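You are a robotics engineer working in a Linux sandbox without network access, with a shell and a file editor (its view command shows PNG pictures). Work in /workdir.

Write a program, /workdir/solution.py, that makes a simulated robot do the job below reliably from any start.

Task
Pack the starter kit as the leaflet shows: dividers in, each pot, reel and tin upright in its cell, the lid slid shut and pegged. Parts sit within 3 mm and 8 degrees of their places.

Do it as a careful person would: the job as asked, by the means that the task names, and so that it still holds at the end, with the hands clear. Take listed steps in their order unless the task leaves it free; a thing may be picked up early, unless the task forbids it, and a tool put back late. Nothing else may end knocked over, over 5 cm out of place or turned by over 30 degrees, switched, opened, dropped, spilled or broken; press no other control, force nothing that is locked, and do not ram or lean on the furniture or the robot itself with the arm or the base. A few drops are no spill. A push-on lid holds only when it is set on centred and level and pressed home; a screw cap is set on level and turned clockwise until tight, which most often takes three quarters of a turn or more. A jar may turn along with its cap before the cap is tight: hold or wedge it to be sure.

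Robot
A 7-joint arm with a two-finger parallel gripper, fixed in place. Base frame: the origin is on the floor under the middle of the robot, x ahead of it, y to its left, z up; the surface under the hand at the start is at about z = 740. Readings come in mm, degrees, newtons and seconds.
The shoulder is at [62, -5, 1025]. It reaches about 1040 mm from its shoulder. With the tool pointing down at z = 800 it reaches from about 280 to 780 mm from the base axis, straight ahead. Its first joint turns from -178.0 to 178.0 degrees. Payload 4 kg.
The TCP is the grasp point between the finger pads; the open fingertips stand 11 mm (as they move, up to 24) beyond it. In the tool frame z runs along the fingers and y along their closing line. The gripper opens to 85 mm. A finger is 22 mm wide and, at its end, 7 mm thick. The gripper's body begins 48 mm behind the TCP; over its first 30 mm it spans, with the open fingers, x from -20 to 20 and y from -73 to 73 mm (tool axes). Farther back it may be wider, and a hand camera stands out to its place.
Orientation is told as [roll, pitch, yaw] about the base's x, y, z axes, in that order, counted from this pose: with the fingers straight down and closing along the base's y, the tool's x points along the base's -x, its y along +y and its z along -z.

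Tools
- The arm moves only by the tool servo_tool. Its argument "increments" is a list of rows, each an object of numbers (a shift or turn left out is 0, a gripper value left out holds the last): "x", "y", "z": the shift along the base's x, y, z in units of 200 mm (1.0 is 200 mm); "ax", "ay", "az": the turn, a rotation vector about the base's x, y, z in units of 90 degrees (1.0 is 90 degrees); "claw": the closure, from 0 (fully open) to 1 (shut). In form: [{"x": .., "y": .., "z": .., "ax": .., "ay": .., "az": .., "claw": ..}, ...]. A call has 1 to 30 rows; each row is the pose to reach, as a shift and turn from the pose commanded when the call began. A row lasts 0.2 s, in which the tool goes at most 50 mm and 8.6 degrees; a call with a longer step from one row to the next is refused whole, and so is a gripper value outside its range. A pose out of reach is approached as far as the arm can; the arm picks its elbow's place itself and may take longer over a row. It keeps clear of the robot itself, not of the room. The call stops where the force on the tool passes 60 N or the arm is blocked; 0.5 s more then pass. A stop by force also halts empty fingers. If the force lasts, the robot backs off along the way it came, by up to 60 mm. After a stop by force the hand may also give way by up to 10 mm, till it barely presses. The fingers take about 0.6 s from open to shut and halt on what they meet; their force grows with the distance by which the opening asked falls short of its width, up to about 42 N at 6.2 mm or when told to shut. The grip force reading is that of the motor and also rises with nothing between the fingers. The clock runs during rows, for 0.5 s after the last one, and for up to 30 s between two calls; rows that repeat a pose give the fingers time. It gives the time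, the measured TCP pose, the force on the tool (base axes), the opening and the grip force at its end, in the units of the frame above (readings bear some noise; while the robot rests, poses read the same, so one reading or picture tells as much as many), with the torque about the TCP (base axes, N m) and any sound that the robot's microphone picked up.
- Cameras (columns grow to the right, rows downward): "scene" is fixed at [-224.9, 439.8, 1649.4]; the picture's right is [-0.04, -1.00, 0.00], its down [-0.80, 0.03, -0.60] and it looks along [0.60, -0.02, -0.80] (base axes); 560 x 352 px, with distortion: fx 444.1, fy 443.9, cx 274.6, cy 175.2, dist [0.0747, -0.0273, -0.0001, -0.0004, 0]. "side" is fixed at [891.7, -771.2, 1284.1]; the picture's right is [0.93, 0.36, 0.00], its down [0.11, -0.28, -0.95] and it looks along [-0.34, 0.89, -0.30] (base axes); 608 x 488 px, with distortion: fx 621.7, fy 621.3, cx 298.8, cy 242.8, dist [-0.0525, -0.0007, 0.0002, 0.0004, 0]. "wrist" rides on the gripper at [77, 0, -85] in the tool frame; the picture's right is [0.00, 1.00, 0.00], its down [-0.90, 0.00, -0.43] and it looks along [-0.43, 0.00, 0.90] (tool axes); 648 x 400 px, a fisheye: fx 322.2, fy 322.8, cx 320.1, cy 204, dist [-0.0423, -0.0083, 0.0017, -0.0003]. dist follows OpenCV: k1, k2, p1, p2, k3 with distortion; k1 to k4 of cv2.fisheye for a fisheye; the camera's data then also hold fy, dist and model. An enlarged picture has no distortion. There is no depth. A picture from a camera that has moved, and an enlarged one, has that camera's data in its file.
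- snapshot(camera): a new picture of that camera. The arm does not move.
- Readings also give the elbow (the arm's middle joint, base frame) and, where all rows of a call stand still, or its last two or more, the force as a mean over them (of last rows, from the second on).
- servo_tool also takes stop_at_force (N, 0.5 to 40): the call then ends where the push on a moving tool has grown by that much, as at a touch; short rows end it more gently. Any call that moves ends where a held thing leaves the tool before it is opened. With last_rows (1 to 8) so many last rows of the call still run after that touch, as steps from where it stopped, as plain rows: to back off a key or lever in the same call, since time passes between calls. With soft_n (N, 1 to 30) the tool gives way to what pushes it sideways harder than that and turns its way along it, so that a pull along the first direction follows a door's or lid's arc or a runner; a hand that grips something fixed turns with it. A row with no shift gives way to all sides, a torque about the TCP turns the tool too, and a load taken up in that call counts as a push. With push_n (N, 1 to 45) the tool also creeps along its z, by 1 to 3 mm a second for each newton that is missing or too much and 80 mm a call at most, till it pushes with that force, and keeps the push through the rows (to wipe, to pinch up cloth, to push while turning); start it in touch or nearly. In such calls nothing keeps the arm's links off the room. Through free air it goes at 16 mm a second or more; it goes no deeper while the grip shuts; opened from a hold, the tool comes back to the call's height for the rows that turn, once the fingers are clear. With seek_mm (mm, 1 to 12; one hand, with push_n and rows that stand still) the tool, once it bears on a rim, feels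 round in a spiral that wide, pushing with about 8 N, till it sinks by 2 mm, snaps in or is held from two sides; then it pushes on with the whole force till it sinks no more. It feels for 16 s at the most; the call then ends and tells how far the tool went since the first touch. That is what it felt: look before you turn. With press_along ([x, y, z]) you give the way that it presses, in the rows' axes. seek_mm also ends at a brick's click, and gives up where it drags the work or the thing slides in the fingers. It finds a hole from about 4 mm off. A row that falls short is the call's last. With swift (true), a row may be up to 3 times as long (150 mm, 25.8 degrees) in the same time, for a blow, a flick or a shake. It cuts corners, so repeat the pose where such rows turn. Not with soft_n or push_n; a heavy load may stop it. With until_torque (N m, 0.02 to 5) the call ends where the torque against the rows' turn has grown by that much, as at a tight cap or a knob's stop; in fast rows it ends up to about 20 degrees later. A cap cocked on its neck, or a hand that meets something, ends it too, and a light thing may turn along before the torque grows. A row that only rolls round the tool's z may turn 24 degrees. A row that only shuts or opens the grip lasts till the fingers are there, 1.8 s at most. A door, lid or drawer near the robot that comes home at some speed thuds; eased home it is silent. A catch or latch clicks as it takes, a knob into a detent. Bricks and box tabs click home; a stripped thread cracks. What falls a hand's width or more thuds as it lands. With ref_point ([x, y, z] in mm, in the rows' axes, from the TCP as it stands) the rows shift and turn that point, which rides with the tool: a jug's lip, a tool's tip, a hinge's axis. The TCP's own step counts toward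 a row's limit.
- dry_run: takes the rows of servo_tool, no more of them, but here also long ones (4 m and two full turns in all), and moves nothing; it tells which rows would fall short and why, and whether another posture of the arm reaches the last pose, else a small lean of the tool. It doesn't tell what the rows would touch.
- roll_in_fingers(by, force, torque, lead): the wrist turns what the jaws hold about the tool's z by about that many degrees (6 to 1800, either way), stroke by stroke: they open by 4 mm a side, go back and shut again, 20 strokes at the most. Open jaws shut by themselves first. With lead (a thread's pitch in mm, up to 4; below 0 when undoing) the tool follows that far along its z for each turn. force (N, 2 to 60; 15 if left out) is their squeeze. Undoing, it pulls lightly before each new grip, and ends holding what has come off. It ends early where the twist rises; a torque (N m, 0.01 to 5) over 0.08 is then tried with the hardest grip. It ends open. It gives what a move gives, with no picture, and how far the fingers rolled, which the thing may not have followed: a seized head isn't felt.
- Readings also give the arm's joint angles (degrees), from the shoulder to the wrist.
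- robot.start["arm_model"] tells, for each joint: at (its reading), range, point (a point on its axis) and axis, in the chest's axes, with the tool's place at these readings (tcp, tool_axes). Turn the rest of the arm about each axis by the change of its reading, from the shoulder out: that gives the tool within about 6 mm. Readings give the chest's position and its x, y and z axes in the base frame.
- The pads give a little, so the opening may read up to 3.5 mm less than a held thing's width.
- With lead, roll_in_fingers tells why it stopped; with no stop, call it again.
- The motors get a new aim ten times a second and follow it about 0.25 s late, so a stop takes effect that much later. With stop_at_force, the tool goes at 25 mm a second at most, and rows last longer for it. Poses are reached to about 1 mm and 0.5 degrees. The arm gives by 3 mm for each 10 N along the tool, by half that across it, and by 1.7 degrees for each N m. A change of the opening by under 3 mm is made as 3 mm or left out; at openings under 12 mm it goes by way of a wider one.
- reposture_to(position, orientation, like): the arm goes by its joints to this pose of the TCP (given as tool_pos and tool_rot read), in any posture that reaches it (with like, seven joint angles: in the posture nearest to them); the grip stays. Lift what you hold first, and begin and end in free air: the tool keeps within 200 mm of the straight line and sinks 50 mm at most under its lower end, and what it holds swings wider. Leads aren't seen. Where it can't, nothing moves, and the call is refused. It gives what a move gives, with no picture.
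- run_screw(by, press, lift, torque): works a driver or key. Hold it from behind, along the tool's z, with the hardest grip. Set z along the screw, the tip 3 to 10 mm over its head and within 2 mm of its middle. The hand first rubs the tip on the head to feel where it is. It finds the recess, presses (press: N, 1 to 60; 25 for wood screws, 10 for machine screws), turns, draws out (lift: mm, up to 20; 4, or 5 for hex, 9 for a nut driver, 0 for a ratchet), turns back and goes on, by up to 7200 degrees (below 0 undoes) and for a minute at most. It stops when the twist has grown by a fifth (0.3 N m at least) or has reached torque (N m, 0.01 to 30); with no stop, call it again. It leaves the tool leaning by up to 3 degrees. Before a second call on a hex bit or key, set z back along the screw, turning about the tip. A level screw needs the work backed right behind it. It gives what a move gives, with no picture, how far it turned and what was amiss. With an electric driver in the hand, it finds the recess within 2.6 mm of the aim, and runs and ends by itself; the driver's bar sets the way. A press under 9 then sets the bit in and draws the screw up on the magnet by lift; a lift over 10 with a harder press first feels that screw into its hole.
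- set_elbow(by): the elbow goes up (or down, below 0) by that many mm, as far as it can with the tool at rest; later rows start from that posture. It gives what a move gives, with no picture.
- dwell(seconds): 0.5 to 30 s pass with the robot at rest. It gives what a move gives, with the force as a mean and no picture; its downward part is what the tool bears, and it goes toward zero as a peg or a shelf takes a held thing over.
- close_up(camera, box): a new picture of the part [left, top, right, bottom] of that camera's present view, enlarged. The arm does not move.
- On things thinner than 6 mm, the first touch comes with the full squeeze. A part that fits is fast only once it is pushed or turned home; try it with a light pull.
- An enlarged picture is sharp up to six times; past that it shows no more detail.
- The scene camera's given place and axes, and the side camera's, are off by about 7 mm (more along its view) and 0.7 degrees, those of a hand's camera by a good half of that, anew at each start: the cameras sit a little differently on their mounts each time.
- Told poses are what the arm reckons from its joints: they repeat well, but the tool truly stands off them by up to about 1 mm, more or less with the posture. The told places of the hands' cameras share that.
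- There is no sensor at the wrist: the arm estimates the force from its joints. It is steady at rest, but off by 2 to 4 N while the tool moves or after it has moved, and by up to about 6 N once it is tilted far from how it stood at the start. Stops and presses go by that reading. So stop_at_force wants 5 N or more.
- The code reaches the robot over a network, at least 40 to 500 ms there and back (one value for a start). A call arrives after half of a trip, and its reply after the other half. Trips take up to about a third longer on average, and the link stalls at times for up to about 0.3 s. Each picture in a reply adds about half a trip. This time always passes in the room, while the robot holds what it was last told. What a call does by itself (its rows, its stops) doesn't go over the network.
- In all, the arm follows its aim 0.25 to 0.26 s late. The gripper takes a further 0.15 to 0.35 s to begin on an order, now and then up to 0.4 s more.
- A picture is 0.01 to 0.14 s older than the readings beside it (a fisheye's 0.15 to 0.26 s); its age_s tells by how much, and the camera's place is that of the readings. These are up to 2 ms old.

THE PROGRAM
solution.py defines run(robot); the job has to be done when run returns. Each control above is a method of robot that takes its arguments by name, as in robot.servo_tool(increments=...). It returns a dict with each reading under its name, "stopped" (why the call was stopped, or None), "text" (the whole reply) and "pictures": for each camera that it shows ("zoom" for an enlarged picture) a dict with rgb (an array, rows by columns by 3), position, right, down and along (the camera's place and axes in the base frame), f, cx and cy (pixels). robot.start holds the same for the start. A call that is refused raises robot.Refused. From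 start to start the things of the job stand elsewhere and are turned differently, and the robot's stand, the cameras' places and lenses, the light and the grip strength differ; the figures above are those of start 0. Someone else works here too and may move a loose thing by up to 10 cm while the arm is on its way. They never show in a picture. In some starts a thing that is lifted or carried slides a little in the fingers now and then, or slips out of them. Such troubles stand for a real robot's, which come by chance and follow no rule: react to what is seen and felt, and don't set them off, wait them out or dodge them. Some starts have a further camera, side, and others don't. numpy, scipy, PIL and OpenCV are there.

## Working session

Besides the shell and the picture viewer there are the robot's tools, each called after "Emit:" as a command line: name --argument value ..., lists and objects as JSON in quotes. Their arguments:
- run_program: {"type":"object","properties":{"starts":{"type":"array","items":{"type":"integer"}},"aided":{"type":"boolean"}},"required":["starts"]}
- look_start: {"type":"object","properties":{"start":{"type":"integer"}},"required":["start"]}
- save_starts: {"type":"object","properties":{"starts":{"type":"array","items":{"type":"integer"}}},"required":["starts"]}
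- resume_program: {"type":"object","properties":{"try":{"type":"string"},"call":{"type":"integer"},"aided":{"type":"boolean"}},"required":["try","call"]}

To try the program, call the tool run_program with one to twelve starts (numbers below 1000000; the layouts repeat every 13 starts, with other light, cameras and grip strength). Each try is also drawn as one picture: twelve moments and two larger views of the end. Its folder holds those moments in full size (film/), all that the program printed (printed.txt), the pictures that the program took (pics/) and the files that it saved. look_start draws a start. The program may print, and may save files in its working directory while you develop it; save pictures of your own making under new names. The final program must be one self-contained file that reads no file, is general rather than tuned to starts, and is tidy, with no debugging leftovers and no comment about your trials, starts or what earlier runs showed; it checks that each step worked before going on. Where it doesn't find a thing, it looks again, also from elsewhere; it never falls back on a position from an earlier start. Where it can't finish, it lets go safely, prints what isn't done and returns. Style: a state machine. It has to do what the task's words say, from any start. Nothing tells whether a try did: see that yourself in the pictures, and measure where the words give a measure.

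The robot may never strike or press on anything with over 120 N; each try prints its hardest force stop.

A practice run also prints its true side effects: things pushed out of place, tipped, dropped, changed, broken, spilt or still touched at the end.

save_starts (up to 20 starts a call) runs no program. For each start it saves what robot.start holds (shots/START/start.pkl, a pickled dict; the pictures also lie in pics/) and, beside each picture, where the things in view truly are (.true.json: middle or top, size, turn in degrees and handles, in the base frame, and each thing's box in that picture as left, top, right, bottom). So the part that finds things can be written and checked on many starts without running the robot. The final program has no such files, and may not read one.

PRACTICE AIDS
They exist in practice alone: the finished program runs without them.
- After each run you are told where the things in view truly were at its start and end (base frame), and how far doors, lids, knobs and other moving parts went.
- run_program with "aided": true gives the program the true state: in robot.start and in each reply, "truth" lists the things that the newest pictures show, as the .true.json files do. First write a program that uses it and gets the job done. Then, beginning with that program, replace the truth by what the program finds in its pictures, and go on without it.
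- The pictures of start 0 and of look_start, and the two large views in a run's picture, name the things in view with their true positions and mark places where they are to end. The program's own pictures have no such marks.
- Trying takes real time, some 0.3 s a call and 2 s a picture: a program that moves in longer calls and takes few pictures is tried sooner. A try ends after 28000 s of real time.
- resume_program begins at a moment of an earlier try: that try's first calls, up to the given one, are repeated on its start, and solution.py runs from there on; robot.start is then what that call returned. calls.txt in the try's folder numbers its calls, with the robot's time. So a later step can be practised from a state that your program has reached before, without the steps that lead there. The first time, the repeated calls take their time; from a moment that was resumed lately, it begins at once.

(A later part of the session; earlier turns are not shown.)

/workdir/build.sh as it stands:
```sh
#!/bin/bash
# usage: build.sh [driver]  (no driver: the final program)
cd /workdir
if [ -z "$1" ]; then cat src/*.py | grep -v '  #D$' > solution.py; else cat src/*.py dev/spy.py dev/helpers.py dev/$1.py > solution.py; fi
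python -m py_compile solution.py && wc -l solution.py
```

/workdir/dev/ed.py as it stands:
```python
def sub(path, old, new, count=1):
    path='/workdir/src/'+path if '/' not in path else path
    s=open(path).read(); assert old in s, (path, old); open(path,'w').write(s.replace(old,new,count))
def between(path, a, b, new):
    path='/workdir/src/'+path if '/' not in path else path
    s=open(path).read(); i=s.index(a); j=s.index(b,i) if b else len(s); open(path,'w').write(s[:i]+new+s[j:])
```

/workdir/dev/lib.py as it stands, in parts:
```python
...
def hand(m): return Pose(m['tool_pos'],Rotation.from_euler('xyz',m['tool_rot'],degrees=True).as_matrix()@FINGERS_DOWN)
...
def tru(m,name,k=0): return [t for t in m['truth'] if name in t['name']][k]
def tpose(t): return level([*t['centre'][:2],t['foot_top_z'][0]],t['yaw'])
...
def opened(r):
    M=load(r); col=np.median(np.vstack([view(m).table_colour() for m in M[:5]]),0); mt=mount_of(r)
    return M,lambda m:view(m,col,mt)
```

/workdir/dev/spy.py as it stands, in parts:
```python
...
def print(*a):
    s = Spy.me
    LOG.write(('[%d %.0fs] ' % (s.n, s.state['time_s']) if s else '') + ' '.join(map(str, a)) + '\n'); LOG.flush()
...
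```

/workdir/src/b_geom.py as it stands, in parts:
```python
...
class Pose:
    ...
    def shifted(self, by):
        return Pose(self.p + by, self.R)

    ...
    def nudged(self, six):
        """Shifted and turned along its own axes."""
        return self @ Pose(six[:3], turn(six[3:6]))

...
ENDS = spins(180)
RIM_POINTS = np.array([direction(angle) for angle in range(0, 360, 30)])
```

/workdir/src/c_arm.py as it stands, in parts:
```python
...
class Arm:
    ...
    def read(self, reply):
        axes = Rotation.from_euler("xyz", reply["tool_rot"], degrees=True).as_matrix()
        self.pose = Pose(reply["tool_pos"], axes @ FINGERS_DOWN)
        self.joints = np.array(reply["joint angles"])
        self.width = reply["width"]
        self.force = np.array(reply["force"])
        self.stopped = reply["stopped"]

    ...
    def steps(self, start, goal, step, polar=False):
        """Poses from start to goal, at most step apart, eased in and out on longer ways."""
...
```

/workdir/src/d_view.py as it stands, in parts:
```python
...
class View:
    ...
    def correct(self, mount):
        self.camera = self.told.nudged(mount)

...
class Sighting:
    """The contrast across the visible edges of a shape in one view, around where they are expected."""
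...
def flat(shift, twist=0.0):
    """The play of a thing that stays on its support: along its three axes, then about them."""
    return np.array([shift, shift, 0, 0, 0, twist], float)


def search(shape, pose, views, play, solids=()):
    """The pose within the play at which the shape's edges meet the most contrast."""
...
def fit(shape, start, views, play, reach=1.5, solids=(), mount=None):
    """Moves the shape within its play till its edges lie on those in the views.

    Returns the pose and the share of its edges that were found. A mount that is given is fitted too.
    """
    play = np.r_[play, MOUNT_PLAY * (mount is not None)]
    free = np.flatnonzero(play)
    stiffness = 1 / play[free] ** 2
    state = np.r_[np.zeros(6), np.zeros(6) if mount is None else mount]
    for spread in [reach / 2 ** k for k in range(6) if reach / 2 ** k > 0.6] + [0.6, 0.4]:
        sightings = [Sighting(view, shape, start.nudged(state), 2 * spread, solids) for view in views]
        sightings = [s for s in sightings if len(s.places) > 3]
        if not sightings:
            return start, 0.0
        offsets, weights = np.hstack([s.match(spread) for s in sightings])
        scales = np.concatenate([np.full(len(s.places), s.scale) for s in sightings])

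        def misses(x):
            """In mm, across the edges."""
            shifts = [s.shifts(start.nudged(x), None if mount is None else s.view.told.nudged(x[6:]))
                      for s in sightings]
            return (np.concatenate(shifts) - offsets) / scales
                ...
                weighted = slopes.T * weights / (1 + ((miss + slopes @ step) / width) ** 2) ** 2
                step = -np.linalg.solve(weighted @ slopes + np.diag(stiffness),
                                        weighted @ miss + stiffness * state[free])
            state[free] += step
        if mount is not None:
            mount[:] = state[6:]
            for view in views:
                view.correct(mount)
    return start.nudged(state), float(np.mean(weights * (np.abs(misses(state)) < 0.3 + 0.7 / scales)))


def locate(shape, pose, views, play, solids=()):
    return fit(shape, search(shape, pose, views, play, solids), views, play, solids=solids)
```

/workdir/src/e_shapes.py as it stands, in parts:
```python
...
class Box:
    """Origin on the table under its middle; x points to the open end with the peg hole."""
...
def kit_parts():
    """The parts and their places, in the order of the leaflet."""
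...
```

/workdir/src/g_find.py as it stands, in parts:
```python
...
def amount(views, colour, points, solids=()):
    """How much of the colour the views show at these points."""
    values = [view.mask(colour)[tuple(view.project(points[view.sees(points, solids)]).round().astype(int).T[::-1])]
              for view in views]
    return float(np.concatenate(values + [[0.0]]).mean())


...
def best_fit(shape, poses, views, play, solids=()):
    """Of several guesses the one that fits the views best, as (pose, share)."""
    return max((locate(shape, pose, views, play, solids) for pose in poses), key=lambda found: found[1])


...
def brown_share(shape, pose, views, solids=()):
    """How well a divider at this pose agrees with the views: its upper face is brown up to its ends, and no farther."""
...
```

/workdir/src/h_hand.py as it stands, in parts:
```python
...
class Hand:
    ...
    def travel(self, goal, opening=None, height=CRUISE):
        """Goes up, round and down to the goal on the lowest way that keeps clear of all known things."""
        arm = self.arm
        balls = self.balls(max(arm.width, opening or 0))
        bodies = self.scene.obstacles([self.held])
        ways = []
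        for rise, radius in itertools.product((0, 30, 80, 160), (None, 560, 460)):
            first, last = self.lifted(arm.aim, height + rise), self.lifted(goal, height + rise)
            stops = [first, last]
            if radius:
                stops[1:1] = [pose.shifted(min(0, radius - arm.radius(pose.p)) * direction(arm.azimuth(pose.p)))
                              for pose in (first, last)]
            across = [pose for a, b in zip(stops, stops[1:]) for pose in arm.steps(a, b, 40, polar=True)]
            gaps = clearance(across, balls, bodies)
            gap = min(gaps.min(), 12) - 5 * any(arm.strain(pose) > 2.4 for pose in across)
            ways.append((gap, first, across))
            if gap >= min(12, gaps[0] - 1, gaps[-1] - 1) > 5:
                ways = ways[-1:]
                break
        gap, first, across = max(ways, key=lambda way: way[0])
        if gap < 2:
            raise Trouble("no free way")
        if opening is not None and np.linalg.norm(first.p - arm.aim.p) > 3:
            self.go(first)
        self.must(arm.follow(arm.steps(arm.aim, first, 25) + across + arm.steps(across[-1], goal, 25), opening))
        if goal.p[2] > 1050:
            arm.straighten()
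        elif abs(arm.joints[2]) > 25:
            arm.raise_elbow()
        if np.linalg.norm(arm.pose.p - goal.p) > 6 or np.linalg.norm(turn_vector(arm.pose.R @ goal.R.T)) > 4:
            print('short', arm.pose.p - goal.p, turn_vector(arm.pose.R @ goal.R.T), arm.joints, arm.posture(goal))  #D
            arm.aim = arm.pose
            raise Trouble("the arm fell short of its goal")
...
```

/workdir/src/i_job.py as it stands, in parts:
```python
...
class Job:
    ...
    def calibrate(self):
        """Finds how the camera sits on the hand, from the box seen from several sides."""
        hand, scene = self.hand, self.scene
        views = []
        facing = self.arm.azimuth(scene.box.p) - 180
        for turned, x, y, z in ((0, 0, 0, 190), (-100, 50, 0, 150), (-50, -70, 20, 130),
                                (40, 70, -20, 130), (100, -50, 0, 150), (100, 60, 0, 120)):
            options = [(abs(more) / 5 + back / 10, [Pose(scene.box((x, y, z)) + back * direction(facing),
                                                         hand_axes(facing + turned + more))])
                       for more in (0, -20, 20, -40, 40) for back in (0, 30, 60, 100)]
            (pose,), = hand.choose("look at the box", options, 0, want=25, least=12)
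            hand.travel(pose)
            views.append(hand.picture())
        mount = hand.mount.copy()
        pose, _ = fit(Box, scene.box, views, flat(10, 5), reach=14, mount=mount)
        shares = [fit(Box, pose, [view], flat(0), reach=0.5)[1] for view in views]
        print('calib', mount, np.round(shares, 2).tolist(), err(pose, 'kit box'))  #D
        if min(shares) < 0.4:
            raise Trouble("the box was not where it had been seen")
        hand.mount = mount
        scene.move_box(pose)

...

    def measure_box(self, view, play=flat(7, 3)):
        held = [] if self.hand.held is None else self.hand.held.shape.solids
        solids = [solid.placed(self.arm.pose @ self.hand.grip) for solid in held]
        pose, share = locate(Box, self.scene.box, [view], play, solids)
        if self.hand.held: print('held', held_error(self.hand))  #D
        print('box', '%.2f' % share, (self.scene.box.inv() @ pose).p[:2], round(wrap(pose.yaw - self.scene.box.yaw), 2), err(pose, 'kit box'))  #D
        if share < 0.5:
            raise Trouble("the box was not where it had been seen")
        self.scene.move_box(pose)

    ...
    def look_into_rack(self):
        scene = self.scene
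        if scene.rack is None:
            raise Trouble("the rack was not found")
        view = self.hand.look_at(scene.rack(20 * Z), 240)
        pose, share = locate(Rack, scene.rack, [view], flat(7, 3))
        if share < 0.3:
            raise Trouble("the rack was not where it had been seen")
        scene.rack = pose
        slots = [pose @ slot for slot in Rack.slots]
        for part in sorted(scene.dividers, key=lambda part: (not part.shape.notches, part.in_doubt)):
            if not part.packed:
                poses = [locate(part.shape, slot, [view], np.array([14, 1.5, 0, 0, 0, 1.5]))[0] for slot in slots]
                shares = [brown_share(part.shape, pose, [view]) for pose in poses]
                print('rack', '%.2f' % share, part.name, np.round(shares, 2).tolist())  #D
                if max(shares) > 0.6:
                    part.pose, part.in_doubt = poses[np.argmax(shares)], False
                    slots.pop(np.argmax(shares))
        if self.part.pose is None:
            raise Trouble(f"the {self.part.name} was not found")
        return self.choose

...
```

```bash
cd /workdir; for f in ed spy helpers drive drop lib t20; do echo "=== $f"; cat dev/$f.py; done
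```

```text
=== ed
def sub(path, old, new, count=1):
    path='/workdir/src/'+path if '/' not in path else path
    s=open(path).read(); assert old in s, (path, old); open(path,'w').write(s.replace(old,new,count))
def between(path, a, b, new):
    path='/workdir/src/'+path if '/' not in path else path
    s=open(path).read(); i=s.index(a); j=s.index(b,i) if b else len(s); open(path,'w').write(s[:i]+new+s[j:])
=== spy


import pickle, time, traceback, builtins
np.set_printoptions(suppress=True, precision=1, linewidth=220)
LOG = open('log.txt', 'w')
class Spy:
    me = None
    def __init__(s, robot):
        s.r = robot; s.start = robot.start; s.Refused = robot.Refused; s.truth = robot.start.get('truth', []); s.last = robot.start
        s.known = s.truth; s.pics = []; s.tag = ''; s.n = 0; Spy.me = s; s.state = robot.start
    def __getattr__(s, n):
        def f(**k):
            r = getattr(s.r, n)(**k); s.truth = r.get('truth', s.truth); s.truth = s.truth + [t for t in s.known if t['name'] not in [u['name'] for u in s.truth]]; s.known = s.truth; s.last = r; s.n += 1
            if 'tool_pos' in r: s.state = r
            if r.get('stopped'): print('  stop:', r['stopped'][:110])
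            for cam, p in r.get('pictures', {}).items():
                s.pics.append(dict(n=s.n, tag=s.tag, cam=cam, pic={a: b for a, b in p.items() if a != 'rgb'}, truth=s.truth,
                                   **{a: s.state[a] for a in ('tool_pos', 'tool_rot', 'width', 'time_s')}))
                pickle.dump(s.pics, open('pics.pkl', 'wb'))
            return r
        return f
def print(*a):
    s = Spy.me
    LOG.write(('[%d %.0fs] ' % (s.n, s.state['time_s']) if s else '') + ' '.join(map(str, a)) + '\n'); LOG.flush()
def true(name): return [t for t in Spy.me.truth if name in t['name']]
=== helpers

def tpose(t):
    c = np.array(t['centre'])
    if 'peg' in t['name'] and 'block' not in t['name']:
        if t['tilt'] > 150: return Pose(c + 16 * Z, turn(180 * X))
        if t['tilt'] < 30: return Pose(c - 16 * Z)
        return None
    return level([*c[:2], t['foot_top_z'][0]], t['yaw'])
def nearest(pose, name):
    ts = true({'peg': 'locking', 'lid': 'sliding'}.get(name, name.split()[0] if 'divider' not in name and name != 'kit box' else name))
    return min(ts, key=lambda t: np.linalg.norm(np.array(t['centre']) - pose.p)) if ts else None
def err(pose, name):
    if pose is None: return 'none'
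    t = nearest(pose, name)
    if t is None: return ''
    if tpose(t) is None or 30 < t['tilt'] < 150: return 'true %s yaw %s tilt %s; mine %s %s' % (t['centre'], t['yaw'], t['tilt'], pose(16 * Z), pose.R[:, 2].round(2).tolist())
    return 'err %s %.1f' % ((pose.p - tpose(t).p), wrap(pose.yaw - t['yaw'], 180))
JOB = None
def inbox(part):
    b = true('kit box'); t = nearest(JOB.scene.box @ part.home, part.name)
    if not b or t is None: return ''
    return '%s at %s yaw %.0f tilt %s z %s' % (part.name, (Pose(tpose(b[0]).p, JOB.scene.box.R).inv()(t['centre']) - part.home.p)[:2], wrap(t['yaw'] - b[0]['yaw'] - part.home.yaw, 180), t['tilt'], t['foot_top_z'])
class Tab:
    def __init__(s, pts): s.h = cv2.convexHull(np.float32(pts)[:, :2].copy())
    def margin(s, p): return np.array([cv2.pointPolygonTest(s.h, (float(q[0]), float(q[1])), True) + 45 for q in p.reshape(-1, 3)]).reshape(p.shape[:-1])
Tab.distance = lambda s, p: np.full(p.shape[:-1], np.inf)
def from_truth(job):
    sc = job.scene; sc.box = tpose(true('kit box')[0])
    if sc.rack is None:
        sc.rack = Pose((tpose(true('long')[0]).p + tpose(true('short')[0]).p) / 2, tpose(true('long')[0]).R).at_height(TABLE)
        sc.table = Tab([t['centre'] for t in Spy.me.truth]); sc.peg_block = tpose(true('peg block')[0]) if true('peg block') else None
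    shorts = true('short')
    for p in sc.parts: p.packed = False
    for p in sc.parts:
        home = sc.box @ p.home
        if p.name == 'short divider':
            t = min(shorts, key=lambda t: np.linalg.norm(np.array(t['centre']) - home.p)); shorts.remove(t)
        else: t = nearest(home, p.name)
        p.pose = tpose(t) or p.pose
        if p.pose and np.linalg.norm(p.pose.p - home.p) < 3: p.packed = True
def held_error(hand):
    mine = hand.arm.pose @ hand.grip; part = hand.held; c = mine(part.shape.centre if not isinstance(part.shape, Lid) else 12 * Z); t = nearest(Pose(c), part.name)
    return '' if t is None else '%s tool %s tilt %s' % (part.name, hand.arm.pose.R.T @ (np.array(t['centre']) - c), t['tilt'])
=== drive

import copy, os
CK = {}
def checkpoint(job, state):
    h = job.hand
    CK[Spy.me.n] = pickle.dumps(dict(t=Spy.me.state['time_s'], state=state.__name__, box_placed=job.box_placed, middle=job.middle, facing=job.facing, shoulder=job.arm.shoulder, scene=job.scene, part=job.part, aim=job.arm.aim,
                                     hand={k: v for k, v in h.__dict__.items() if k not in ('robot', 'scene', 'arm')}))
    pickle.dump(CK, open('ck.pkl', 'wb'))
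def make_job(robot):
    global JOB
    import sys, types
    mod = sys.modules.setdefault(__name__, types.ModuleType(__name__)); mod.__dict__.update(globals())
    robot = Spy(robot)
    if robot.start['time_s'] < 1:
        JOB = job = Job(robot); return job, job.begin
    cks = [pickle.loads(b) for b in pickle.load(open('/workdir/runs/%s/ck.pkl' % FROM, 'rb')).values()]
    c = min(cks, key=lambda c: abs(c['t'] - robot.start['time_s'])); print('resume', c['state'], c['t'])
    JOB = job = Job.__new__(Job); job.robot = robot; job.scene = c['scene']; job.part = c['part']; job.middle = c['middle']; job.facing = c['facing']; job.troubles = []; job.box_placed = c.get('box_placed', True)
    job.hand = h = Hand.__new__(Hand); h.__dict__.update(c['hand']); h.robot = robot; h.scene = job.scene
    job.arm = h.arm = a = Arm.__new__(Arm); a.robot = robot; a.shoulder = c['shoulder']; a.aim = c['aim']
    a.read(robot.servo_tool(increments=[{}]))
    return job, getattr(job, c['state'])
def run(robot):
    job, state = make_job(robot)
    try: job.run(state)
    except Exception: print(traceback.format_exc())
    builtins.print('packed', sum(p.packed for p in job.scene.parts), 'troubles', len(job.troubles))
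=== drop
exec(open('/workdir/dev/drive.py').read().replace('def run(robot)', 'def run0(robot)'))
def examine_views(job, point):
    hand = job.hand; az = job.arm.azimuth(point)
    for turned, tilt in ((0, 25), (-110, 0), (110, 0), (0, -5)):
        sight = CAMERA(250 * unit(np.array([0, -0.17, 1])))
        options = [(abs(t - tilt) / 5 + abs(y) / 20, [Pose(point - hand_axes(az - 180 + turned + y, t) @ sight, hand_axes(az - 180 + turned + y, t))]) for y in (0, 20, -20, 40, -40) for t in range(-20, 70, 5)]
        (pose,), = hand.choose('look', options, 0, want=25, least=12)
        hand.travel(pose, 0); hand.picture(WIDE)
def drop(job, rng):
    hand, arm, part, scene = job.hand, job.arm, job.part, job.scene
    goal = Pose(scene.box(part.home.p), arm.aim.R).at_height(CRUISE)
    goal = Pose(goal.p, turn(rng.uniform(-50, 50) * Z) @ goal.R)
    first = hand.lifted(arm.aim, CRUISE); hand.go(first)
    poses = arm.steps(first, goal, 30, True); k = max(1, int(rng.uniform(0.1, 1.15) * len(poses)))
    arm.follow(poses[:k]) if k > 3 else None
    rest = (poses[k:] if k > 3 else poses)[:4] or [poses[-1]]
    hand.held = None; lost = (arm.aim @ hand.grip)(part.shape.centre)
    arm.follow(rest, opening=arm.width + 14); arm.follow([arm.aim] * 5)
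    part.pose = None; print('dropped', part.name, lost); Spy.me.tag = 'drop ' + part.name
    hand.go(hand.lifted(arm.aim, 930))
    examine_views(job, np.r_[lost[:2], TABLE + 20])
    name = {'peg': 'locking', 'lid': 'sliding'}.get(part.name, part.name.split()[0])
    print('now', [(t['centre'], t['yaw'], t['tilt'], t['foot_top_z']) for t in true(name)]); checkpoint(job, job.survey)
def run(robot):
    job, state = make_job(robot); seed = int(abs(robot.start['tool_pos'][0]) * 10); rng = np.random.default_rng(seed)
    mode = seed % 2 if MODE is None else MODE
    try:
        state = state(); state = state(); job.box_placed = True
        for part in job.scene.parts[:4]:
            job.part = part; Spy.me.tag = part.name
            try:
                if part.pose is None: job.look_into_rack()
                job.pick_divider()
                if mode == 1 or (part is job.scene.parts[0] and rng.random() < 0.4): job.insert_divider()
                else: drop(job, rng)
            except Trouble as t: print('Trouble', t); job.hand.withdraw()
        if mode == 1:
            for index in rng.permutation(8):
                job.part = part = job.scene.pots[index]; Spy.me.tag = part.name
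                try:
                    if job.pick_pot().__name__ == 'place_pot':
                        if rng.random() < 0.3: job.place_pot(); part.packed = True
                        else: drop(job, rng)
                except Trouble as t: print('Trouble', t); job.hand.withdraw()
        Spy.me.tag = 'end'; job.sweep(); checkpoint(job, job.survey)
    except Exception: print(traceback.format_exc())
MODE = 1
=== lib
import glob as _g
for _f in sorted(_g.glob('/workdir/src/[a-g]_*.py')): exec(compile(open(_f).read(),_f,'exec'))
exec(open('/workdir/dev/load.py').read())
def hand(m): return Pose(m['tool_pos'],Rotation.from_euler('xyz',m['tool_rot'],degrees=True).as_matrix()@FINGERS_DOWN)
def view(m,col=None,mount=None):
    v=View(dict(m['pic'],rgb=rgb(m)),hand(m),m['width']); v.raw=rgb(m); v.m=m
    if col is not None: v.balance(col)
    if mount is not None: v.correct(mount)
    return v
def tru(m,name,k=0): return [t for t in m['truth'] if name in t['name']][k]
def tpose(t): return level([*t['centre'][:2],t['foot_top_z'][0]],t['yaw'])
def draw(v,shape,pose,solids=(),im=None,gain=1.0):
    im=np.clip(255*(v.raw[:,:,::-1]/255.*gain)**0.8,0,255).astype(np.uint8).copy() if im is None else im
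    s=Sighting(v,shape,pose,1.2,solids)
    if len(s.places):
        off,w=s.match(0.5)
        for p,o,k in zip(s.pixels,off,w):
            good=k>0.5 and abs(o)<0.3*s.scale+0.7
            cv2.circle(im,(int(p[0]*16),int(p[1]*16)),16,(255,255,0) if good else (255,0,255),-1,cv2.LINE_AA,4)
    return im
def sheet(ims,cols,sc=1,out='/workdir/v/m.png'):
    ims=[cv2.resize(i,None,fx=sc,fy=sc,interpolation=cv2.INTER_AREA if sc<1 else cv2.INTER_CUBIC) for i in ims]
    H=max(i.shape[0] for i in ims);W=max(i.shape[1] for i in ims);M=np.zeros(((len(ims)+cols-1)//cols*H,cols*W,3),np.uint8)
    for k,i in enumerate(ims): M[k//cols*H:k//cols*H+i.shape[0],k%cols*W:k%cols*W+i.shape[1]]=i
    cv2.imwrite(out,M)
class Geo:
    """regress edge offsets on outward and z shifts per edge group"""
    def __init__(s): s.d={}
    def add(s,v,shape,P,key,solids=()):
        g=Sighting(v,shape,P,1.5,solids)
        if not len(g.places): return
        off,w=g.match(0.7)
        a=((v.project(P(g.places+0.1*g.rows[:,6:9]))-g.pixels)*g.normals).sum(1)*10/g.scale
        b=((v.project(P(g.places+0.1*Z))-g.pixels)*g.normals).sum(1)*10/g.scale
        for row,o,k,aa,bb in zip(g.rows,off/g.scale,w,a,b): s.d.setdefault(key(row),[]).append((o,k,aa,bb))
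    def show(s):
        for k,v in sorted(s.d.items(),key=str):
            v=np.array(v); g=v[v[:,1]>.5]
            if len(g)<10: print(k,len(v),'few'); continue
            x=least_squares(lambda x:np.r_[g[:,2:]@x-g[:,0],x[1]*.2],[0,0],loss='cauchy',f_scale=.2)
            print(k,len(v),'found %.2f'%(len(g)/len(v)),'med %.2f'%np.median(g[:,0]),'out,dz',x.x,'res %.2f'%np.median(np.abs(x.fun)))
def linekey(row): return ('x %.1f z %.1f'%(row[0],row[2]) if abs(row[6])>.99 else 'y %.1f z %.1f'%(row[1],row[2]) if abs(row[7])>.99 else 'ring z %.1f'%row[2])+' c%.1f'%row[9]
def survey(r,k=0,cal=True):
    M=load(r); S=[m for m in M if m['tag']=='survey']; col=np.median(np.vstack([view(m).table_colour() for m in S[:4]]),0)
    mount=np.zeros(6)
    if cal:
        import re
        for l in open(r+'/log.txt'):
            g=re.search(r'calib \[([^\]]*)\]',l)
            if g: mount=np.array(g.group(1).split(),float)
    T={}
    for m in S[4*k:4*k+4]:
        for t in m['truth']: T[(t['name'],tuple(t['centre']))]=t
    return [view(m,col,mount) for m in S[4*k:4*k+4]],list(T.values())
import re
def mount_of(r):
    mt=np.zeros(6)
    for l in open(r+'/log.txt'):
        g=re.search(r'calib \[([^\]]*)\]',l)
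        if g: mt=np.array(g.group(1).split(),float)
    return mt
def opened(r):
    M=load(r); col=np.median(np.vstack([view(m).table_colour() for m in M[:5]]),0); mt=mount_of(r)
    return M,lambda m:view(m,col,mt)
=== t20
exec(open('/workdir/dev/lib.py').read())
import sys,time,types
mod=sys.modules['__main__']
class U(pickle.Unpickler):
    def find_class(s,m,n): return globals()[n] if 'run_path' in m else super().find_class(m,n)
import io
def cks(r): return {n:U(io.BytesIO(b)).load() for n,b in pickle.load(open(r+'/ck.pkl','rb')).items()}
def cases(rs):
    for r in rs:
        M,vw=opened(r); CK=cks(r); D=[m for m in M if m['tag'].startswith('drop')]
        for k in range(0,len(D)-3,4):
            ms=D[k:k+4]; c=CK[ms[-1]['n']]; sc=c['scene']; part=c['part']
            for p in sc.parts: p.shape=next(q.shape for q in kit_parts() if q.name==p.name)
            lost=np.array(re.findall(r'dropped \w+ ?\w* \[([^\]]*)\]',open(r+'/log.txt').read())[k//4].split(),float)
            yield r,ms,[vw(m) for m in ms],sc,part,lost
def crop(v,im,c,size,px=230):
    p=v.project(c); s=int(size*v.focal/np.linalg.norm(v.camera.p-c))
    return cv2.resize(cv2.getRectSubPix(im,(2*s,2*s),(float(p[0]),float(p[1]))),(px,px),interpolation=cv2.INTER_AREA)
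if __name__=='__main__' and sys.argv[0].endswith('t20.py'):
    ims=[]; found={}
    for r,ms,V,sc,part,lost in cases(sys.argv[1:]):
        for p in sc.parts:
            if (r,sc.parts.index(p)) in found: p.pose=found[r,sc.parts.index(p)]
        t0=time.time(); h=Hunt(sc,part,V); S=h.seeds(lost,400,4); t1=time.time(); P,col=h.climb(S); t2=time.time()
        if P is None: print(r,part.name,'none'); continue
        shape=part.shape.over_wood() if isinstance(part.shape,Divider) else part.shape
        Q,sh=fit(shape,P,V,ANY_WAY,reach=2.5,solids=sc.walls()); found[r,sc.parts.index(part)]=Q
        ts=[t for t in ms[-1]['truth'] if part.name.split()[0] in t['name']]; t=min(ts,key=lambda t:np.linalg.norm(Q(shape.centre)-t['centre']))
        print(r[-2:],part.name,len(S),'%.1f %.1fs'%(t1-t0,t2-t1),'col %.2f share %.2f'%(col,sh),(P(shape.centre)-t['centre']).round(1),(Q(shape.centre)-t['centre']).round(1),'tilt %.0f %.0f true %d'%(angle_between(P.R[:,2],Z),angle_between(Q.R[:,2],Z),t['tilt']),'z',t['centre'][2])
        ims.append(crop(V[1],draw(V[1],shape,Q,sc.walls(),gain=1.4),Q(shape.centre),shape.length*.65 if isinstance(shape,Divider) else 40))
    sheet(ims,6)
```

```bash
cd /workdir; cat dev/load.py; ls runs | tail -40 | tr '\n' ' '; grep -h "rack \|calib" runs/020_*/log.txt | cut -c1-150 | head -50; du -sh runs; df -h . | tail -1
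```

```text
import pickle,glob,cv2,numpy as np
np.set_printoptions(suppress=True,precision=2,linewidth=200)
def load(run):
    M=pickle.load(open(f'{run}/pics.pkl','rb'))
    fs=[f for f in sorted(glob.glob(f'{run}/pics/*.png'),key=lambda f:int(f.split('/')[-1].split('_')[0])) if not f.split('/')[-1].startswith('000')]
    assert len(fs)>=len(M),(len(fs),len(M))
    for m,f in zip(M,fs): m['file']=f
    return M
def rgb(m): return cv2.imread(m['file'])[:,:,::-1].copy()
013_start3 013_start6 014_start39 014_start40 014_start41 014_start42 014_start43 014_start44 014_start45 015_start12 015_start41 016_start39 016_start40 016_start42 016_start43 016_start44 016_start45 016_start46 016_start47 016_start48 016_start49 016_start50 017_start52 017_start53 018_start65 018_start66 018_start69 018_start74 018_start76 018_start77 019_start69 020_start67 020_start68 020_start69 020_start70 020_start71 020_start73 021_start67 021_start70 021_start75 [25 49s] calib [-2.1  3.   1.3 -0.1 -0.2 -0.1] [0.9, 0.69, 0.85, 0.74, 0.9, 0.96] err [-0.7 -0.4  0. ] 0.4
[25 49s] found rack [0.89, 0.72] 0.80 err [1.  1.7 0. ] -0.3
[27 57s] rack 0.81 long divider [0.91, 0.46, 0.65, 0.48]
[27 57s] rack 0.81 short divider [0.96, 0.97, 0.97]
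[27 57s] rack 0.81 short divider [0.96, 0.97]
[27 57s] rack 0.81 short divider [0.96]
[26 55s] calib [-2.5 -0.9 -5.4  0.   0.1 -0.5] [0.62, 0.67, 0.68, 0.9, 0.67, 0.91] err [ 4.6 -5.   0. ] 0.1
[26 55s] found rack [0.92, 0.6] 0.78 err [-0.3 -0.8  0. ] -0.2
[28 64s] rack 0.86 long divider [0.9, 0.46, 0.6, 0.51]
[28 64s] rack 0.86 short divider [0.94, 0.97, 0.97]
[28 64s] rack 0.86 short divider [0.94, 0.97]
[28 64s] rack 0.86 short divider [0.94]
[26 58s] calib [-1.5  3.2 -5.1 -0.   0.1 -0. ] [0.9, 0.8, 0.91, 0.96, 0.78, 0.94] err [ 0.5 -0.7  0. ] 0.3
[26 58s] found rack [0.89, 0.69] 0.80 err [-0.2 -0.1  0. ] 0.3
[28 66s] rack 0.65 long divider [0.84, 0.5, 0.63, 0.46]
[28 66s] rack 0.65 short divider [0.94, 0.97, 0.95]
[28 66s] rack 0.65 short divider [0.94, 0.95]
[28 66s] rack 0.65 short divider [0.94]
[28 59s] calib [-1.2  1.9  3.9 -0.2 -0.2 -0. ] [0.93, 0.82, 0.81, 0.98, 0.93, 1.0] err [-0.5  0.9  0. ] -0.2
[28 59s] found rack [0.91, 0.73] 0.79 err [0.2 2.1 0. ] 0.3
[30 68s] rack 0.78 long divider [0.93, 0.45, 0.48, 0.41]
[30 68s] rack 0.78 short divider [0.94, 0.97, 0.96]
[30 68s] rack 0.78 short divider [0.94, 0.96]
[30 68s] rack 0.78 short divider [0.94]
[27 54s] calib [ 2.  -3.5 -3.5  0.  -0.3  0.1] [0.89, 0.98, 0.82, 0.66, 0.97, 0.84] err [ 0.1 -0.3  0. ] 0.4
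[27 54s] found rack [0.91, 0.7] 0.78 err [0.7 0.2 0. ] 0.0
[29 63s] rack 0.79 long divider [0.92, 0.42, 0.48, 0.55]
[29 63s] rack 0.79 short divider [0.87, 0.97, 0.96]
[29 63s] rack 0.79 short divider [0.87, 0.96]
[29 63s] rack 0.79 short divider [0.87]
[28 61s] calib [-2.3 -3.7  2.3 -0.2  0.1 -0.2] [1.0, 0.7, 0.99, 0.85, 0.92, 0.98] err [1.1 0.4 0. ] 0.5
[28 61s] found rack [0.9, 0.64] 0.89 err [1.3 0.9 0. ] -0.3
[30 71s] rack 0.81 long divider [0.93, 0.48, 0.46, 0.47]
[30 71s] rack 0.81 short divider [0.97, 0.97, 0.96]
[30 71s] rack 0.81 short divider [0.97, 0.96]
[30 71s] rack 0.81 short divider [0.96]
1.9G	runs
/dev/vda        252G  3.5G   78G   5% /
```

```bash
cd /workdir; cat > /tmp/e.py <<'EOF'
exec(open('/workdir/dev/ed.py').read())
sub('i_job.py', """        pose, _ = fit(Box, scene.box, views, flat(10, 5), reach=14, mount=mount)
""", """        pose, _ = fit(Box, scene.box, views, flat(10, 5), reach=14, mount=mount)
        pose, _ = fit(Box, search(Box, pose, views, flat(12, 3)), views, flat(10, 5), reach=3, mount=mount)
""")
sub('i_job.py', "def measure_box(self, view, play=flat(7, 3)):", "def measure_box(self, view, play=flat(10, 3)):")
EOF
python /tmp/e.py
cat > dev/t21.py <<'EOF'
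exec(open('/workdir/dev/lib.py').read())
import sys
for r in sys.argv[1:]:
    try: M,vw=opened(r)
    except Exception as e: print(r,e); continue
    if len(M)<12: continue
    V=[vw(m) for m in M[5:11]]
    for v in V: v.correct(np.zeros(6))
    T=tpose(tru(M[5],'kit box'))
    S=[vw(m) for m in M[:5]]
    for v in S: v.correct(np.zeros(6))
    P0,_=best_fit(Box,[T@e for e in ENDS],S,flat(10,4))
    mt=np.zeros(6); P,_=fit(Box,P0,V,flat(10,5),reach=14,mount=mt); m1=mt.copy()
    Q,_=fit(Box,search(Box,P,V,flat(12,3)),V,flat(10,5),reach=3,mount=mt)
    sh=[fit(Box,Q,[v],flat(0),reach=0.5)[1] for v in V]
    out='%s %s %s dm %.1f min %.2f'%(r[5:],(P.p-T.p)[:2].round(1),(Q.p-T.p)[:2].round(1),np.abs(mt-m1).max(),min(sh))
    v=vw(M[11]); v.correct(mt)
    L=tpose(tru(M[11],'long')); sh_=[t for t in M[11]['truth'] if 'short' in t['name']]
    ps=kit_parts(); pl=np.array([14,1.5,0,0,0,1.5])
    for shape in (ps[0].shape,ps[1].shape):
        res=[locate(shape,p,[v],pl) for p in [L]+[tpose(t) for t in sh_]]
        out+=' | '+' '.join('%.2f/%.2f'%(brown_share(shape,p,[v]),s) for p,s in res)
    print(out)
EOF
python dev/t21.py runs/016_* runs/017_* runs/018_* runs/020_* 2>&1 | cut -c1-190
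```

```text
016_start39 [ 0. -1.] [ 0.1 -1. ] dm 0.0 min 0.57 | 0.00/0.00 0.00/0.00 0.00/0.00 0.00/0.00 | 0.00/0.00 0.00/0.00 0.00/0.00 0.00/0.00
016_start40 [-0.3 -0.6] [-0.3 -0.6] dm 0.0 min 0.00 | 0.89/0.65 0.34/0.20 0.37/0.22 0.48/0.30 | 0.37/0.59 0.90/0.60 0.92/0.63 0.83/0.83
016_start42 [-0.5 -0.2] [-0.5 -0.2] dm 0.0 min 0.71 | 0.00/0.90 0.00/0.00 0.00/0.00 0.00/0.00 | 0.00/0.42 0.00/0.00 0.00/0.00 0.00/0.00
016_start43 [-0.9 -0. ] [-0.9 -0. ] dm 0.0 min 0.20 | 0.00/0.00 0.00/0.00 0.00/0.00 0.00/0.00 | 0.00/0.00 0.00/0.00 0.00/0.00 0.00/0.00
016_start44 [-0.1 -0. ] [-0.1 -0. ] dm 0.0 min 0.00 | 0.00/0.00 0.00/0.00 0.00/0.00 0.00/0.00 | 0.00/0.00 0.00/0.00 0.00/0.00 0.00/0.00
016_start45 [-1.1 -0.4] [-1.1 -0.4] dm 0.0 min 0.00 | 0.00/0.00 0.00/0.00 0.00/0.00 0.00/0.00 | 0.00/0.00 0.00/0.00 0.00/0.00 0.00/0.00
016_start47 [0.7 0.5] [0.7 0.5] dm 0.0 min 0.00 | 0.92/0.74 0.16/0.15 0.46/0.26 0.26/0.21 | 0.00/0.43 0.67/0.45 0.94/0.62 0.83/0.69
016_start48 [ 0.1 -0.5] [ 0.1 -0.5] dm 0.0 min 0.00 | 0.93/0.77 0.00/0.00 0.07/0.19 0.42/0.19 | 0.00/0.10 0.00/0.00 0.00/0.84 0.91/0.60
016_start49 [-0.  -0.1] [-0.1 -0.1] dm 0.0 min 0.00 | 0.91/0.53 0.67/0.45 0.59/0.26 0.41/0.28 | 0.24/0.54 0.96/0.58 0.95/0.60 0.93/0.61
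016_start50 [ 0.2 -0.7] [ 0.2 -0.7] dm 0.0 min 0.00 | 0.00/0.00 0.00/0.00 0.00/0.00 0.00/0.00 | 0.00/0.00 0.00/0.00 0.00/0.00 0.00/0.00
017_start52 [0.8 0.4] [0.8 0.4] dm 0.0 min 0.63 | 0.91/0.62 0.48/0.27 0.60/0.39 0.46/0.30 | 0.17/0.55 0.97/0.63 0.97/0.59 0.97/0.59
017_start53 [-0.8  0.1] [-0.8  0.1] dm 0.0 min 0.92 | 0.88/0.58 0.59/0.36 0.46/0.26 0.48/0.42 | 0.25/0.55 0.97/0.63 0.97/0.59 0.97/0.97
018_start65 [-0.2  0.8] [-0.2  0.8] dm 0.0 min 0.64 | 0.89/0.61 0.46/0.26 0.59/0.37 0.52/0.31 | 0.25/0.53 0.97/0.57 0.96/0.57 0.96/0.56
018_start66 [ 0.4 -0.3] [ 0.4 -0.3] dm 0.0 min 0.88 | 0.00/0.00 0.00/0.00 0.00/0.00 0.00/0.00 | 0.00/0.00 0.00/0.00 0.00/0.00 0.00/0.00
018_start74 [0.1 0. ] [0.1 0. ] dm 0.0 min 0.65 | 0.00/0.00 0.00/0.00 0.00/0.00 0.00/0.00 | 0.00/0.00 0.00/0.00 0.00/0.00 0.00/0.00
018_start76 [-0.5  0.6] [-0.5  0.6] dm 0.0 min 0.78 | 0.91/0.61 0.56/0.28 0.48/0.27 0.46/0.42 | 0.26/0.58 0.96/0.64 0.97/0.56 0.97/0.95
018_start77 [-0.1  0.4] [-0.1  0.4] dm 0.0 min 0.76 | 0.92/0.58 0.42/0.23 0.48/0.27 0.46/0.41 | 0.28/0.56 0.96/0.57 0.97/0.56 0.97/0.86
020_start67 [-0.7 -0.4] [-0.7 -0.4] dm 0.0 min 0.69 | 0.90/0.64 0.51/0.32 0.62/0.37 0.48/0.31 | 0.28/0.56 0.97/0.62 0.97/0.57 0.97/0.57
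020_start68 [ 0.1 -0.6] [ 0.1 -0.6] dm 0.0 min 0.72 | 0.91/0.59 0.51/0.32 0.60/0.42 0.47/0.27 | 0.28/0.56 0.97/0.61 0.97/0.60 0.95/0.55
020_start69 [ 0.5 -0.7] [ 0.5 -0.7] dm 0.0 min 0.78 | 0.90/0.58 0.48/0.25 0.62/0.37 0.50/0.30 | 0.27/0.56 0.97/0.57 0.97/0.58 0.91/0.56
020_start70 [-0.5  0.9] [-0.5  0.9] dm 0.0 min 0.81 | 0.93/0.61 0.41/0.20 0.48/0.26 0.48/0.40 | 0.21/0.58 0.96/0.53 0.97/0.56 0.97/0.92
020_start71 [ 0.1 -0.3] [ 0.1 -0.3] dm 0.0 min 0.66 | 0.92/0.62 0.55/0.24 0.48/0.27 0.48/0.42 | 0.20/0.58 0.96/0.61 0.97/0.57 0.97/0.90
020_start73 [1.1 0.4] [1.1 0.4] dm 0.0 min 0.70 | 0.93/0.61 0.47/0.24 0.48/0.25 0.48/0.39 | 0.24/0.60 0.96/0.64 0.97/0.66 0.97/0.85
```

```bash
cd /workdir; cat > dev/t22.py <<'EOF'
exec(open('/workdir/dev/lib.py').read())
import sys
rng=np.random.default_rng(0)
for r in sys.argv[1:]:
    M,vw=opened(r)
    V=[vw(m) for m in M[5:11]]
    T=tpose(tru(M[5],'kit box'))
    T=max([T@e for e in ENDS],key=lambda p:locate(Box,p,V,flat(3,1))[1])
    out=r[5:]
    for k in range(5):
        for v in V: v.correct(np.zeros(6))
        P0=T.nudged(np.r_[rng.normal(size=2)*6,0,0,0,rng.normal()*1])
        mt=np.zeros(6); P,_=fit(Box,P0,V,flat(10,5),reach=14,mount=mt)
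        Q,_=fit(Box,search(Box,P,V,flat(12,3)),V,flat(10,5),reach=3,mount=mt)
        out+=' | %.0f %.1f %.1f'%tuple(np.linalg.norm((p.p-T.p)[:2]) for p in (P0,P,Q))
    print(out)
EOF
python dev/t22.py runs/017_* runs/018_* runs/020_* 2>&1 | cut -c1-190; grep -h "found box" runs/020_*/log.txt | head
```

```text
017_start52 | 1 0.9 0.9 | 3 0.9 0.9 | 10 0.9 0.9 | 8 0.9 0.9 | 14 0.9 0.9
017_start53 | 5 0.8 0.8 | 7 0.8 0.8 | 9 0.8 0.8 | 5 0.8 0.8 | 6 0.8 0.8
018_start65 | 6 0.8 0.8 | 3 0.8 0.8 | 4 0.8 0.8 | 12 0.8 0.8 | 9 0.8 0.8
018_start66 | 9 0.5 0.5 | 13 0.5 0.5 | 7 0.5 0.5 | 8 0.5 0.5 | 8 0.5 0.5
Traceback (most recent call last):
  File "/workdir/dev/t22.py", line 7, in <module>
    T=tpose(tru(M[5],'kit box'))
                ~^^^
IndexError: list index out of range
[13 22s] found box [0.95, 0.31] 0.72 err [4.8 1.2 0. ] 0.4
[13 25s] found box [0.83, 0.32] 0.46 err [ 1.9 -5.2  0. ] -0.3
[14 31s] found box [0.73, 0.37] 0.40 err [ 0.4 -0.1  0. ] 0.5
[14 28s] found box [0.93, 0.33] 0.49 err [4.5 2.8 0. ] -0.2
[13 25s] found box [0.91, 0.32] 0.78 err [-2.  -2.9  0. ] 0.4
[14 30s] found box [0.89, 0.28] 0.51 err [ 1.5 -2.2  0. ] -0.2
```

```bash
cd /workdir; cat > /tmp/t.py <<'EOF'
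exec(open('/workdir/dev/lib.py').read())
r='runs/020_start68'
M,vw=opened(r); V=[vw(m) for m in M[5:11]]
T=tpose(tru(M[5],'kit box')); T=max([T@e for e in ENDS],key=lambda p:locate(Box,p,V,flat(3,1))[1])
for d in ([1.9,-5.2,0],[4.6,-5,0],[7,-7,0],[-5,5,0],[5,5,0],[-5,-5,0]):
    for v in V: v.correct(np.zeros(6))
    P0=T.shifted(d)
    mt=np.zeros(6); P,s1=fit(Box,P0,V,flat(10,5),reach=14,mount=mt)
    Q,s2=fit(Box,search(Box,P,V,flat(12,3)),V,flat(10,5),reach=3,mount=mt)
    print(d,P.p-T.p,Q.p-T.p,s1,s2,mt)
EOF
python /tmp/t.py
```

```text
[1.9, -5.2, 0] [ 0.12 -0.57  0.  ] [ 0.12 -0.57  0.  ] 0.8791872401740397 0.8791859192587487 [-2.66 -0.82 -5.35  0.02  0.2  -0.45]
[4.6, -5, 0] [ 0.12 -0.58  0.  ] [ 0.12 -0.57  0.  ] 0.8791858229772894 0.8791849367568483 [-2.66 -0.82 -5.35  0.02  0.2  -0.45]
[7, -7, 0] [ 0.12 -0.58  0.  ] [ 0.12 -0.57  0.  ] 0.8791772621954934 0.879183819232 [-2.66 -0.82 -5.35  0.02  0.2  -0.45]
[-5, 5, 0] [ 0.11 -0.57  0.  ] [ 0.12 -0.57  0.  ] 0.8791746574108877 0.8791837293999559 [-2.66 -0.82 -5.35  0.02  0.2  -0.45]
[5, 5, 0] [ 0.12 -0.57  0.  ] [ 0.12 -0.57  0.  ] 0.8791748086772646 0.8791842646886634 [-2.66 -0.82 -5.35  0.02  0.2  -0.45]
[-5, -5, 0] [ 0.12 -0.57  0.  ] [ 0.12 -0.57  0.  ] 0.8791817843481404 0.879186237967282 [-2.66 -0.82 -5.35  0.02  0.2  -0.45]
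```

```bash
cd /workdir; cat > dev/t22.py <<'EOF'
exec(open('/workdir/dev/lib.py').read())
import sys
for r in sys.argv[1:]:
    M,vw=opened(r); V=[vw(m) for m in M[5:11]]
    try: T=tpose(tru(M[5],'kit box'))
    except IndexError: continue
    out=r[5:]
    for e in ENDS:
        for v in V: v.correct(np.zeros(6))
        mt=np.zeros(6); P,s1=fit(Box,T.shifted([2,-4,0])@e,V,flat(10,5),reach=14,mount=mt)
        out+=' | %.1f %.2f %.2f'%(np.linalg.norm((P.p-T.p)[:2]),s1,amount(V,'dark',P(Box.HOLE+1.5*RIM_POINTS)))
    print(out)
EOF
python dev/t22.py runs/017_* runs/018_* runs/020_* runs/016_* 2>&1 | cut -c1-190
```

```text
017_start52 | 0.9 0.83 0.98 | 4.7 0.61 0.97
017_start53 | 0.8 0.97 0.98 | 4.2 0.68 0.46
018_start65 | 0.8 0.80 0.98 | 3.6 0.67 0.97
018_start66 | 0.5 0.95 0.98 | 12.6 0.73 0.73
018_start74 | 0.1 0.89 0.95 | 4.1 0.64 0.95
018_start76 | 0.8 0.87 0.97 | 7.4 0.72 0.70
018_start77 | 0.4 0.93 0.97 | 8.4 0.71 0.88
020_start67 | 0.8 0.85 0.97 | 6.9 0.68 0.85
020_start68 | 0.6 0.88 0.96 | 6.7 0.72 0.63
020_start69 | 0.9 0.88 0.97 | 5.7 0.71 0.79
020_start70 | 1.0 0.92 0.97 | 7.6 0.70 0.78
020_start71 | 0.3 0.87 0.98 | 13.3 0.74 0.33
020_start73 | 1.1 0.91 0.93 | 4.9 0.50 0.96
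016_start39 | 1.0 0.90 0.98 | 6.0 0.65 0.97
016_start40 | 0.7 0.96 0.98 | 13.3 0.77 0.60
016_start42 | 0.6 0.91 0.96 | 0.9 0.71 0.48
016_start43 | 0.9 0.86 0.96 | 1.0 0.70 0.96
016_start44 | 0.2 0.87 0.96 | 13.1 0.77 0.74
016_start45 | 1.2 0.90 0.96 | 12.5 0.78 0.02
016_start46 | 5.3 0.09 0.96 | 4.0 0.13 0.00
016_start47 | 0.9 0.82 0.98 | 5.4 0.51 0.96
016_start48 | 0.5 0.90 0.98 | 5.2 0.68 0.96
016_start49 | 0.1 0.87 0.96 | 0.6 0.45 0.95
016_start50 | 0.7 0.92 0.96 | 0.6 0.75 0.92
```

```bash
cd /workdir; grep -H "Trouble" runs/01[4-9]_*/log.txt runs/02*/log.txt | sed 's/runs\///; s/\/log.txt//' | cut -c1-130 | awk '{k=$1; c[k]++; if (c[k]<=2) print}' | head -50
```

```text
017_start52:[101 185s] Trouble: no room or reach to look into the box.
017_start52:[183 332s] Trouble: the top of the clasp tin was not seen in its cell.
017_start52:[208 378s] Trouble: the top of the clasp tin was not seen in its cell.
017_start52:[228 418s] Trouble: the clasp tin slipped out of the fingers.
017_start52:[242 438s] Trouble: no room or reach to take the clasp tin.
017_start52:[257 464s] Trouble: no room or reach to take the clasp tin.
017_start52:[272 489s] Trouble: no room or reach to take the clasp tin.
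017_start52:[286 514s] Trouble: no room or reach to take the clasp tin.
017_start52:[299 537s] Trouble: no room or reach to take the clasp tin.
017_start53:[200 399s] Trouble: the clasp tin was not where it had been seen.
017_start53:[240 474s] Trouble: the box was not where it had been seen.
018_start65:[186 339s] Trouble: the pink pot was not where it had been seen.
018_start65:[226 417s] Trouble: the box was not where it had been seen.
018_start65:[266 483s] Trouble: no room or reach to shift the purple pot.
018_start65:[280 504s] Trouble: no room or reach to take the purple pot.
018_start65:[293 528s] Trouble: no room or reach to take the purple pot.
018_start65:[306 551s] Trouble: no room or reach to take the purple pot.
018_start65:[320 574s] Trouble: no room or reach to take the purple pot.
018_start65:[334 599s] Trouble: no room or reach to take the purple pot.
018_start65:[347 623s] Trouble: no room or reach to take the purple pot.
018_start65:[360 646s] Trouble: no room or reach to take the purple pot.
018_start66:[92 209s] Trouble: the short divider slipped out of the fingers.
018_start69:[13 23s] Trouble: the arm fell short of its goal.
018_start69:[16 27s] Trouble: the arm fell short of its goal.
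018_start69:[19 31s] Trouble: the arm fell short of its goal.
018_start69:[22 35s] Trouble: the arm fell short of its goal.
018_start69:[25 39s] Trouble: the arm fell short of its goal.
018_start69:[28 43s] Trouble: the arm fell short of its goal.
018_start69:[31 46s] Trouble: the arm fell short of its goal.
018_start69:[34 50s] Trouble: the arm fell short of its goal.
018_start74:[78 145s] Trouble: the short divider slipped out of the fingers.
018_start74:[92 174s] Trouble: the short divider was not found.
018_start74:[107 204s] Trouble: the short divider was not found.
018_start74:[122 233s] Trouble: the short divider was not found.
018_start74:[138 264s] Trouble: the short divider was not found.
018_start74:[154 294s] Trouble: the short divider was not found.
018_start74:[171 326s] Trouble: the short divider was not found.
018_start74:[189 359s] Trouble: the short divider was not found.
018_start76:[112 207s] Trouble: the green pot slipped out of the fingers.
018_start77:[38 83s] Trouble: the long divider slipped out of the fingers.
018_start77:[104 227s] Trouble: the divider jammed in its slots.
018_start77:[123 272s] Trouble: the short divider was not found.
018_start77:[139 308s] Trouble: the short divider was not found.
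018_start77:[156 344s] Trouble: the short divider was not found.
018_start77:[173 381s] Trouble: the short divider was not found.
018_start77:[191 420s] Trouble: the short divider was not found.
018_start77:[206 455s] Trouble: the short divider was not found.
018_start77:[221 489s] Trouble: the short divider was not found.
020_start68:[44 98s] Trouble the divider jammed in its slots
021_start70:[171 381s] Trouble the pink pot slipped out of the fingers
```

```bash
cd /workdir; cat > /tmp/e.py <<'EOF'
exec(open('/workdir/dev/ed.py').read())
between('i_job.py', "        mount = hand.mount.copy()\n", "        shares = [fit(Box, pose, [view]", """        mounts = np.zeros((len(ENDS), 6))
        fits = [fit(Box, scene.box @ end, views, flat(10, 5), reach=14, mount=mount) for end, mount in zip(ENDS, mounts)]
        (pose, _), mount = max(zip(fits, mounts), key=lambda found: found[0][1])
        for view in views:
            view.correct(mount)
""")
between('d_view.py', "    for spread in [reach / 2 ** k", "        sightings = [s for s in sightings if", """    for spread in [reach / 2 ** k for k in range(6) if reach / 2 ** k > 0.6] + [0.6, 0.4]:
        for view in views if mount is not None else ():
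            view.correct(state[6:])
        sightings = [Sighting(view, shape, start.nudged(state), 2 * spread, solids) for view in views]
""")
between('d_view.py', "        if mount is not None:\n            mount[:]", "    return start.nudged(state), float", """    if mount is not None:
        mount[:] = state[6:]
""")
sub('i_job.py', "if max(shares) > 0.6:", "if max(shares) > 0.75:")
sub('h_hand.py', "            across = [pose for a, b in zip(stops, stops[1:]) for pose in arm.steps(a, b, 40, polar=True)]", "            across = [pose for a, b in zip(stops, stops[1:]) for pose in arm.steps(a, b, step, polar=True)]")
sub('h_hand.py', "        ways = []\n", "        step = 40 if self.held is None else 24\n        ways = []\n")
sub('h_hand.py', "arm.steps(arm.aim, first, 25) + across + arm.steps(across[-1], goal, 25)", "arm.steps(arm.aim, first, 0.65 * step) + across + arm.steps(across[-1], goal, 0.65 * step)")
EOF
python /tmp/e.py; ./build.sh drive
```

```text
2094 solution.py
```

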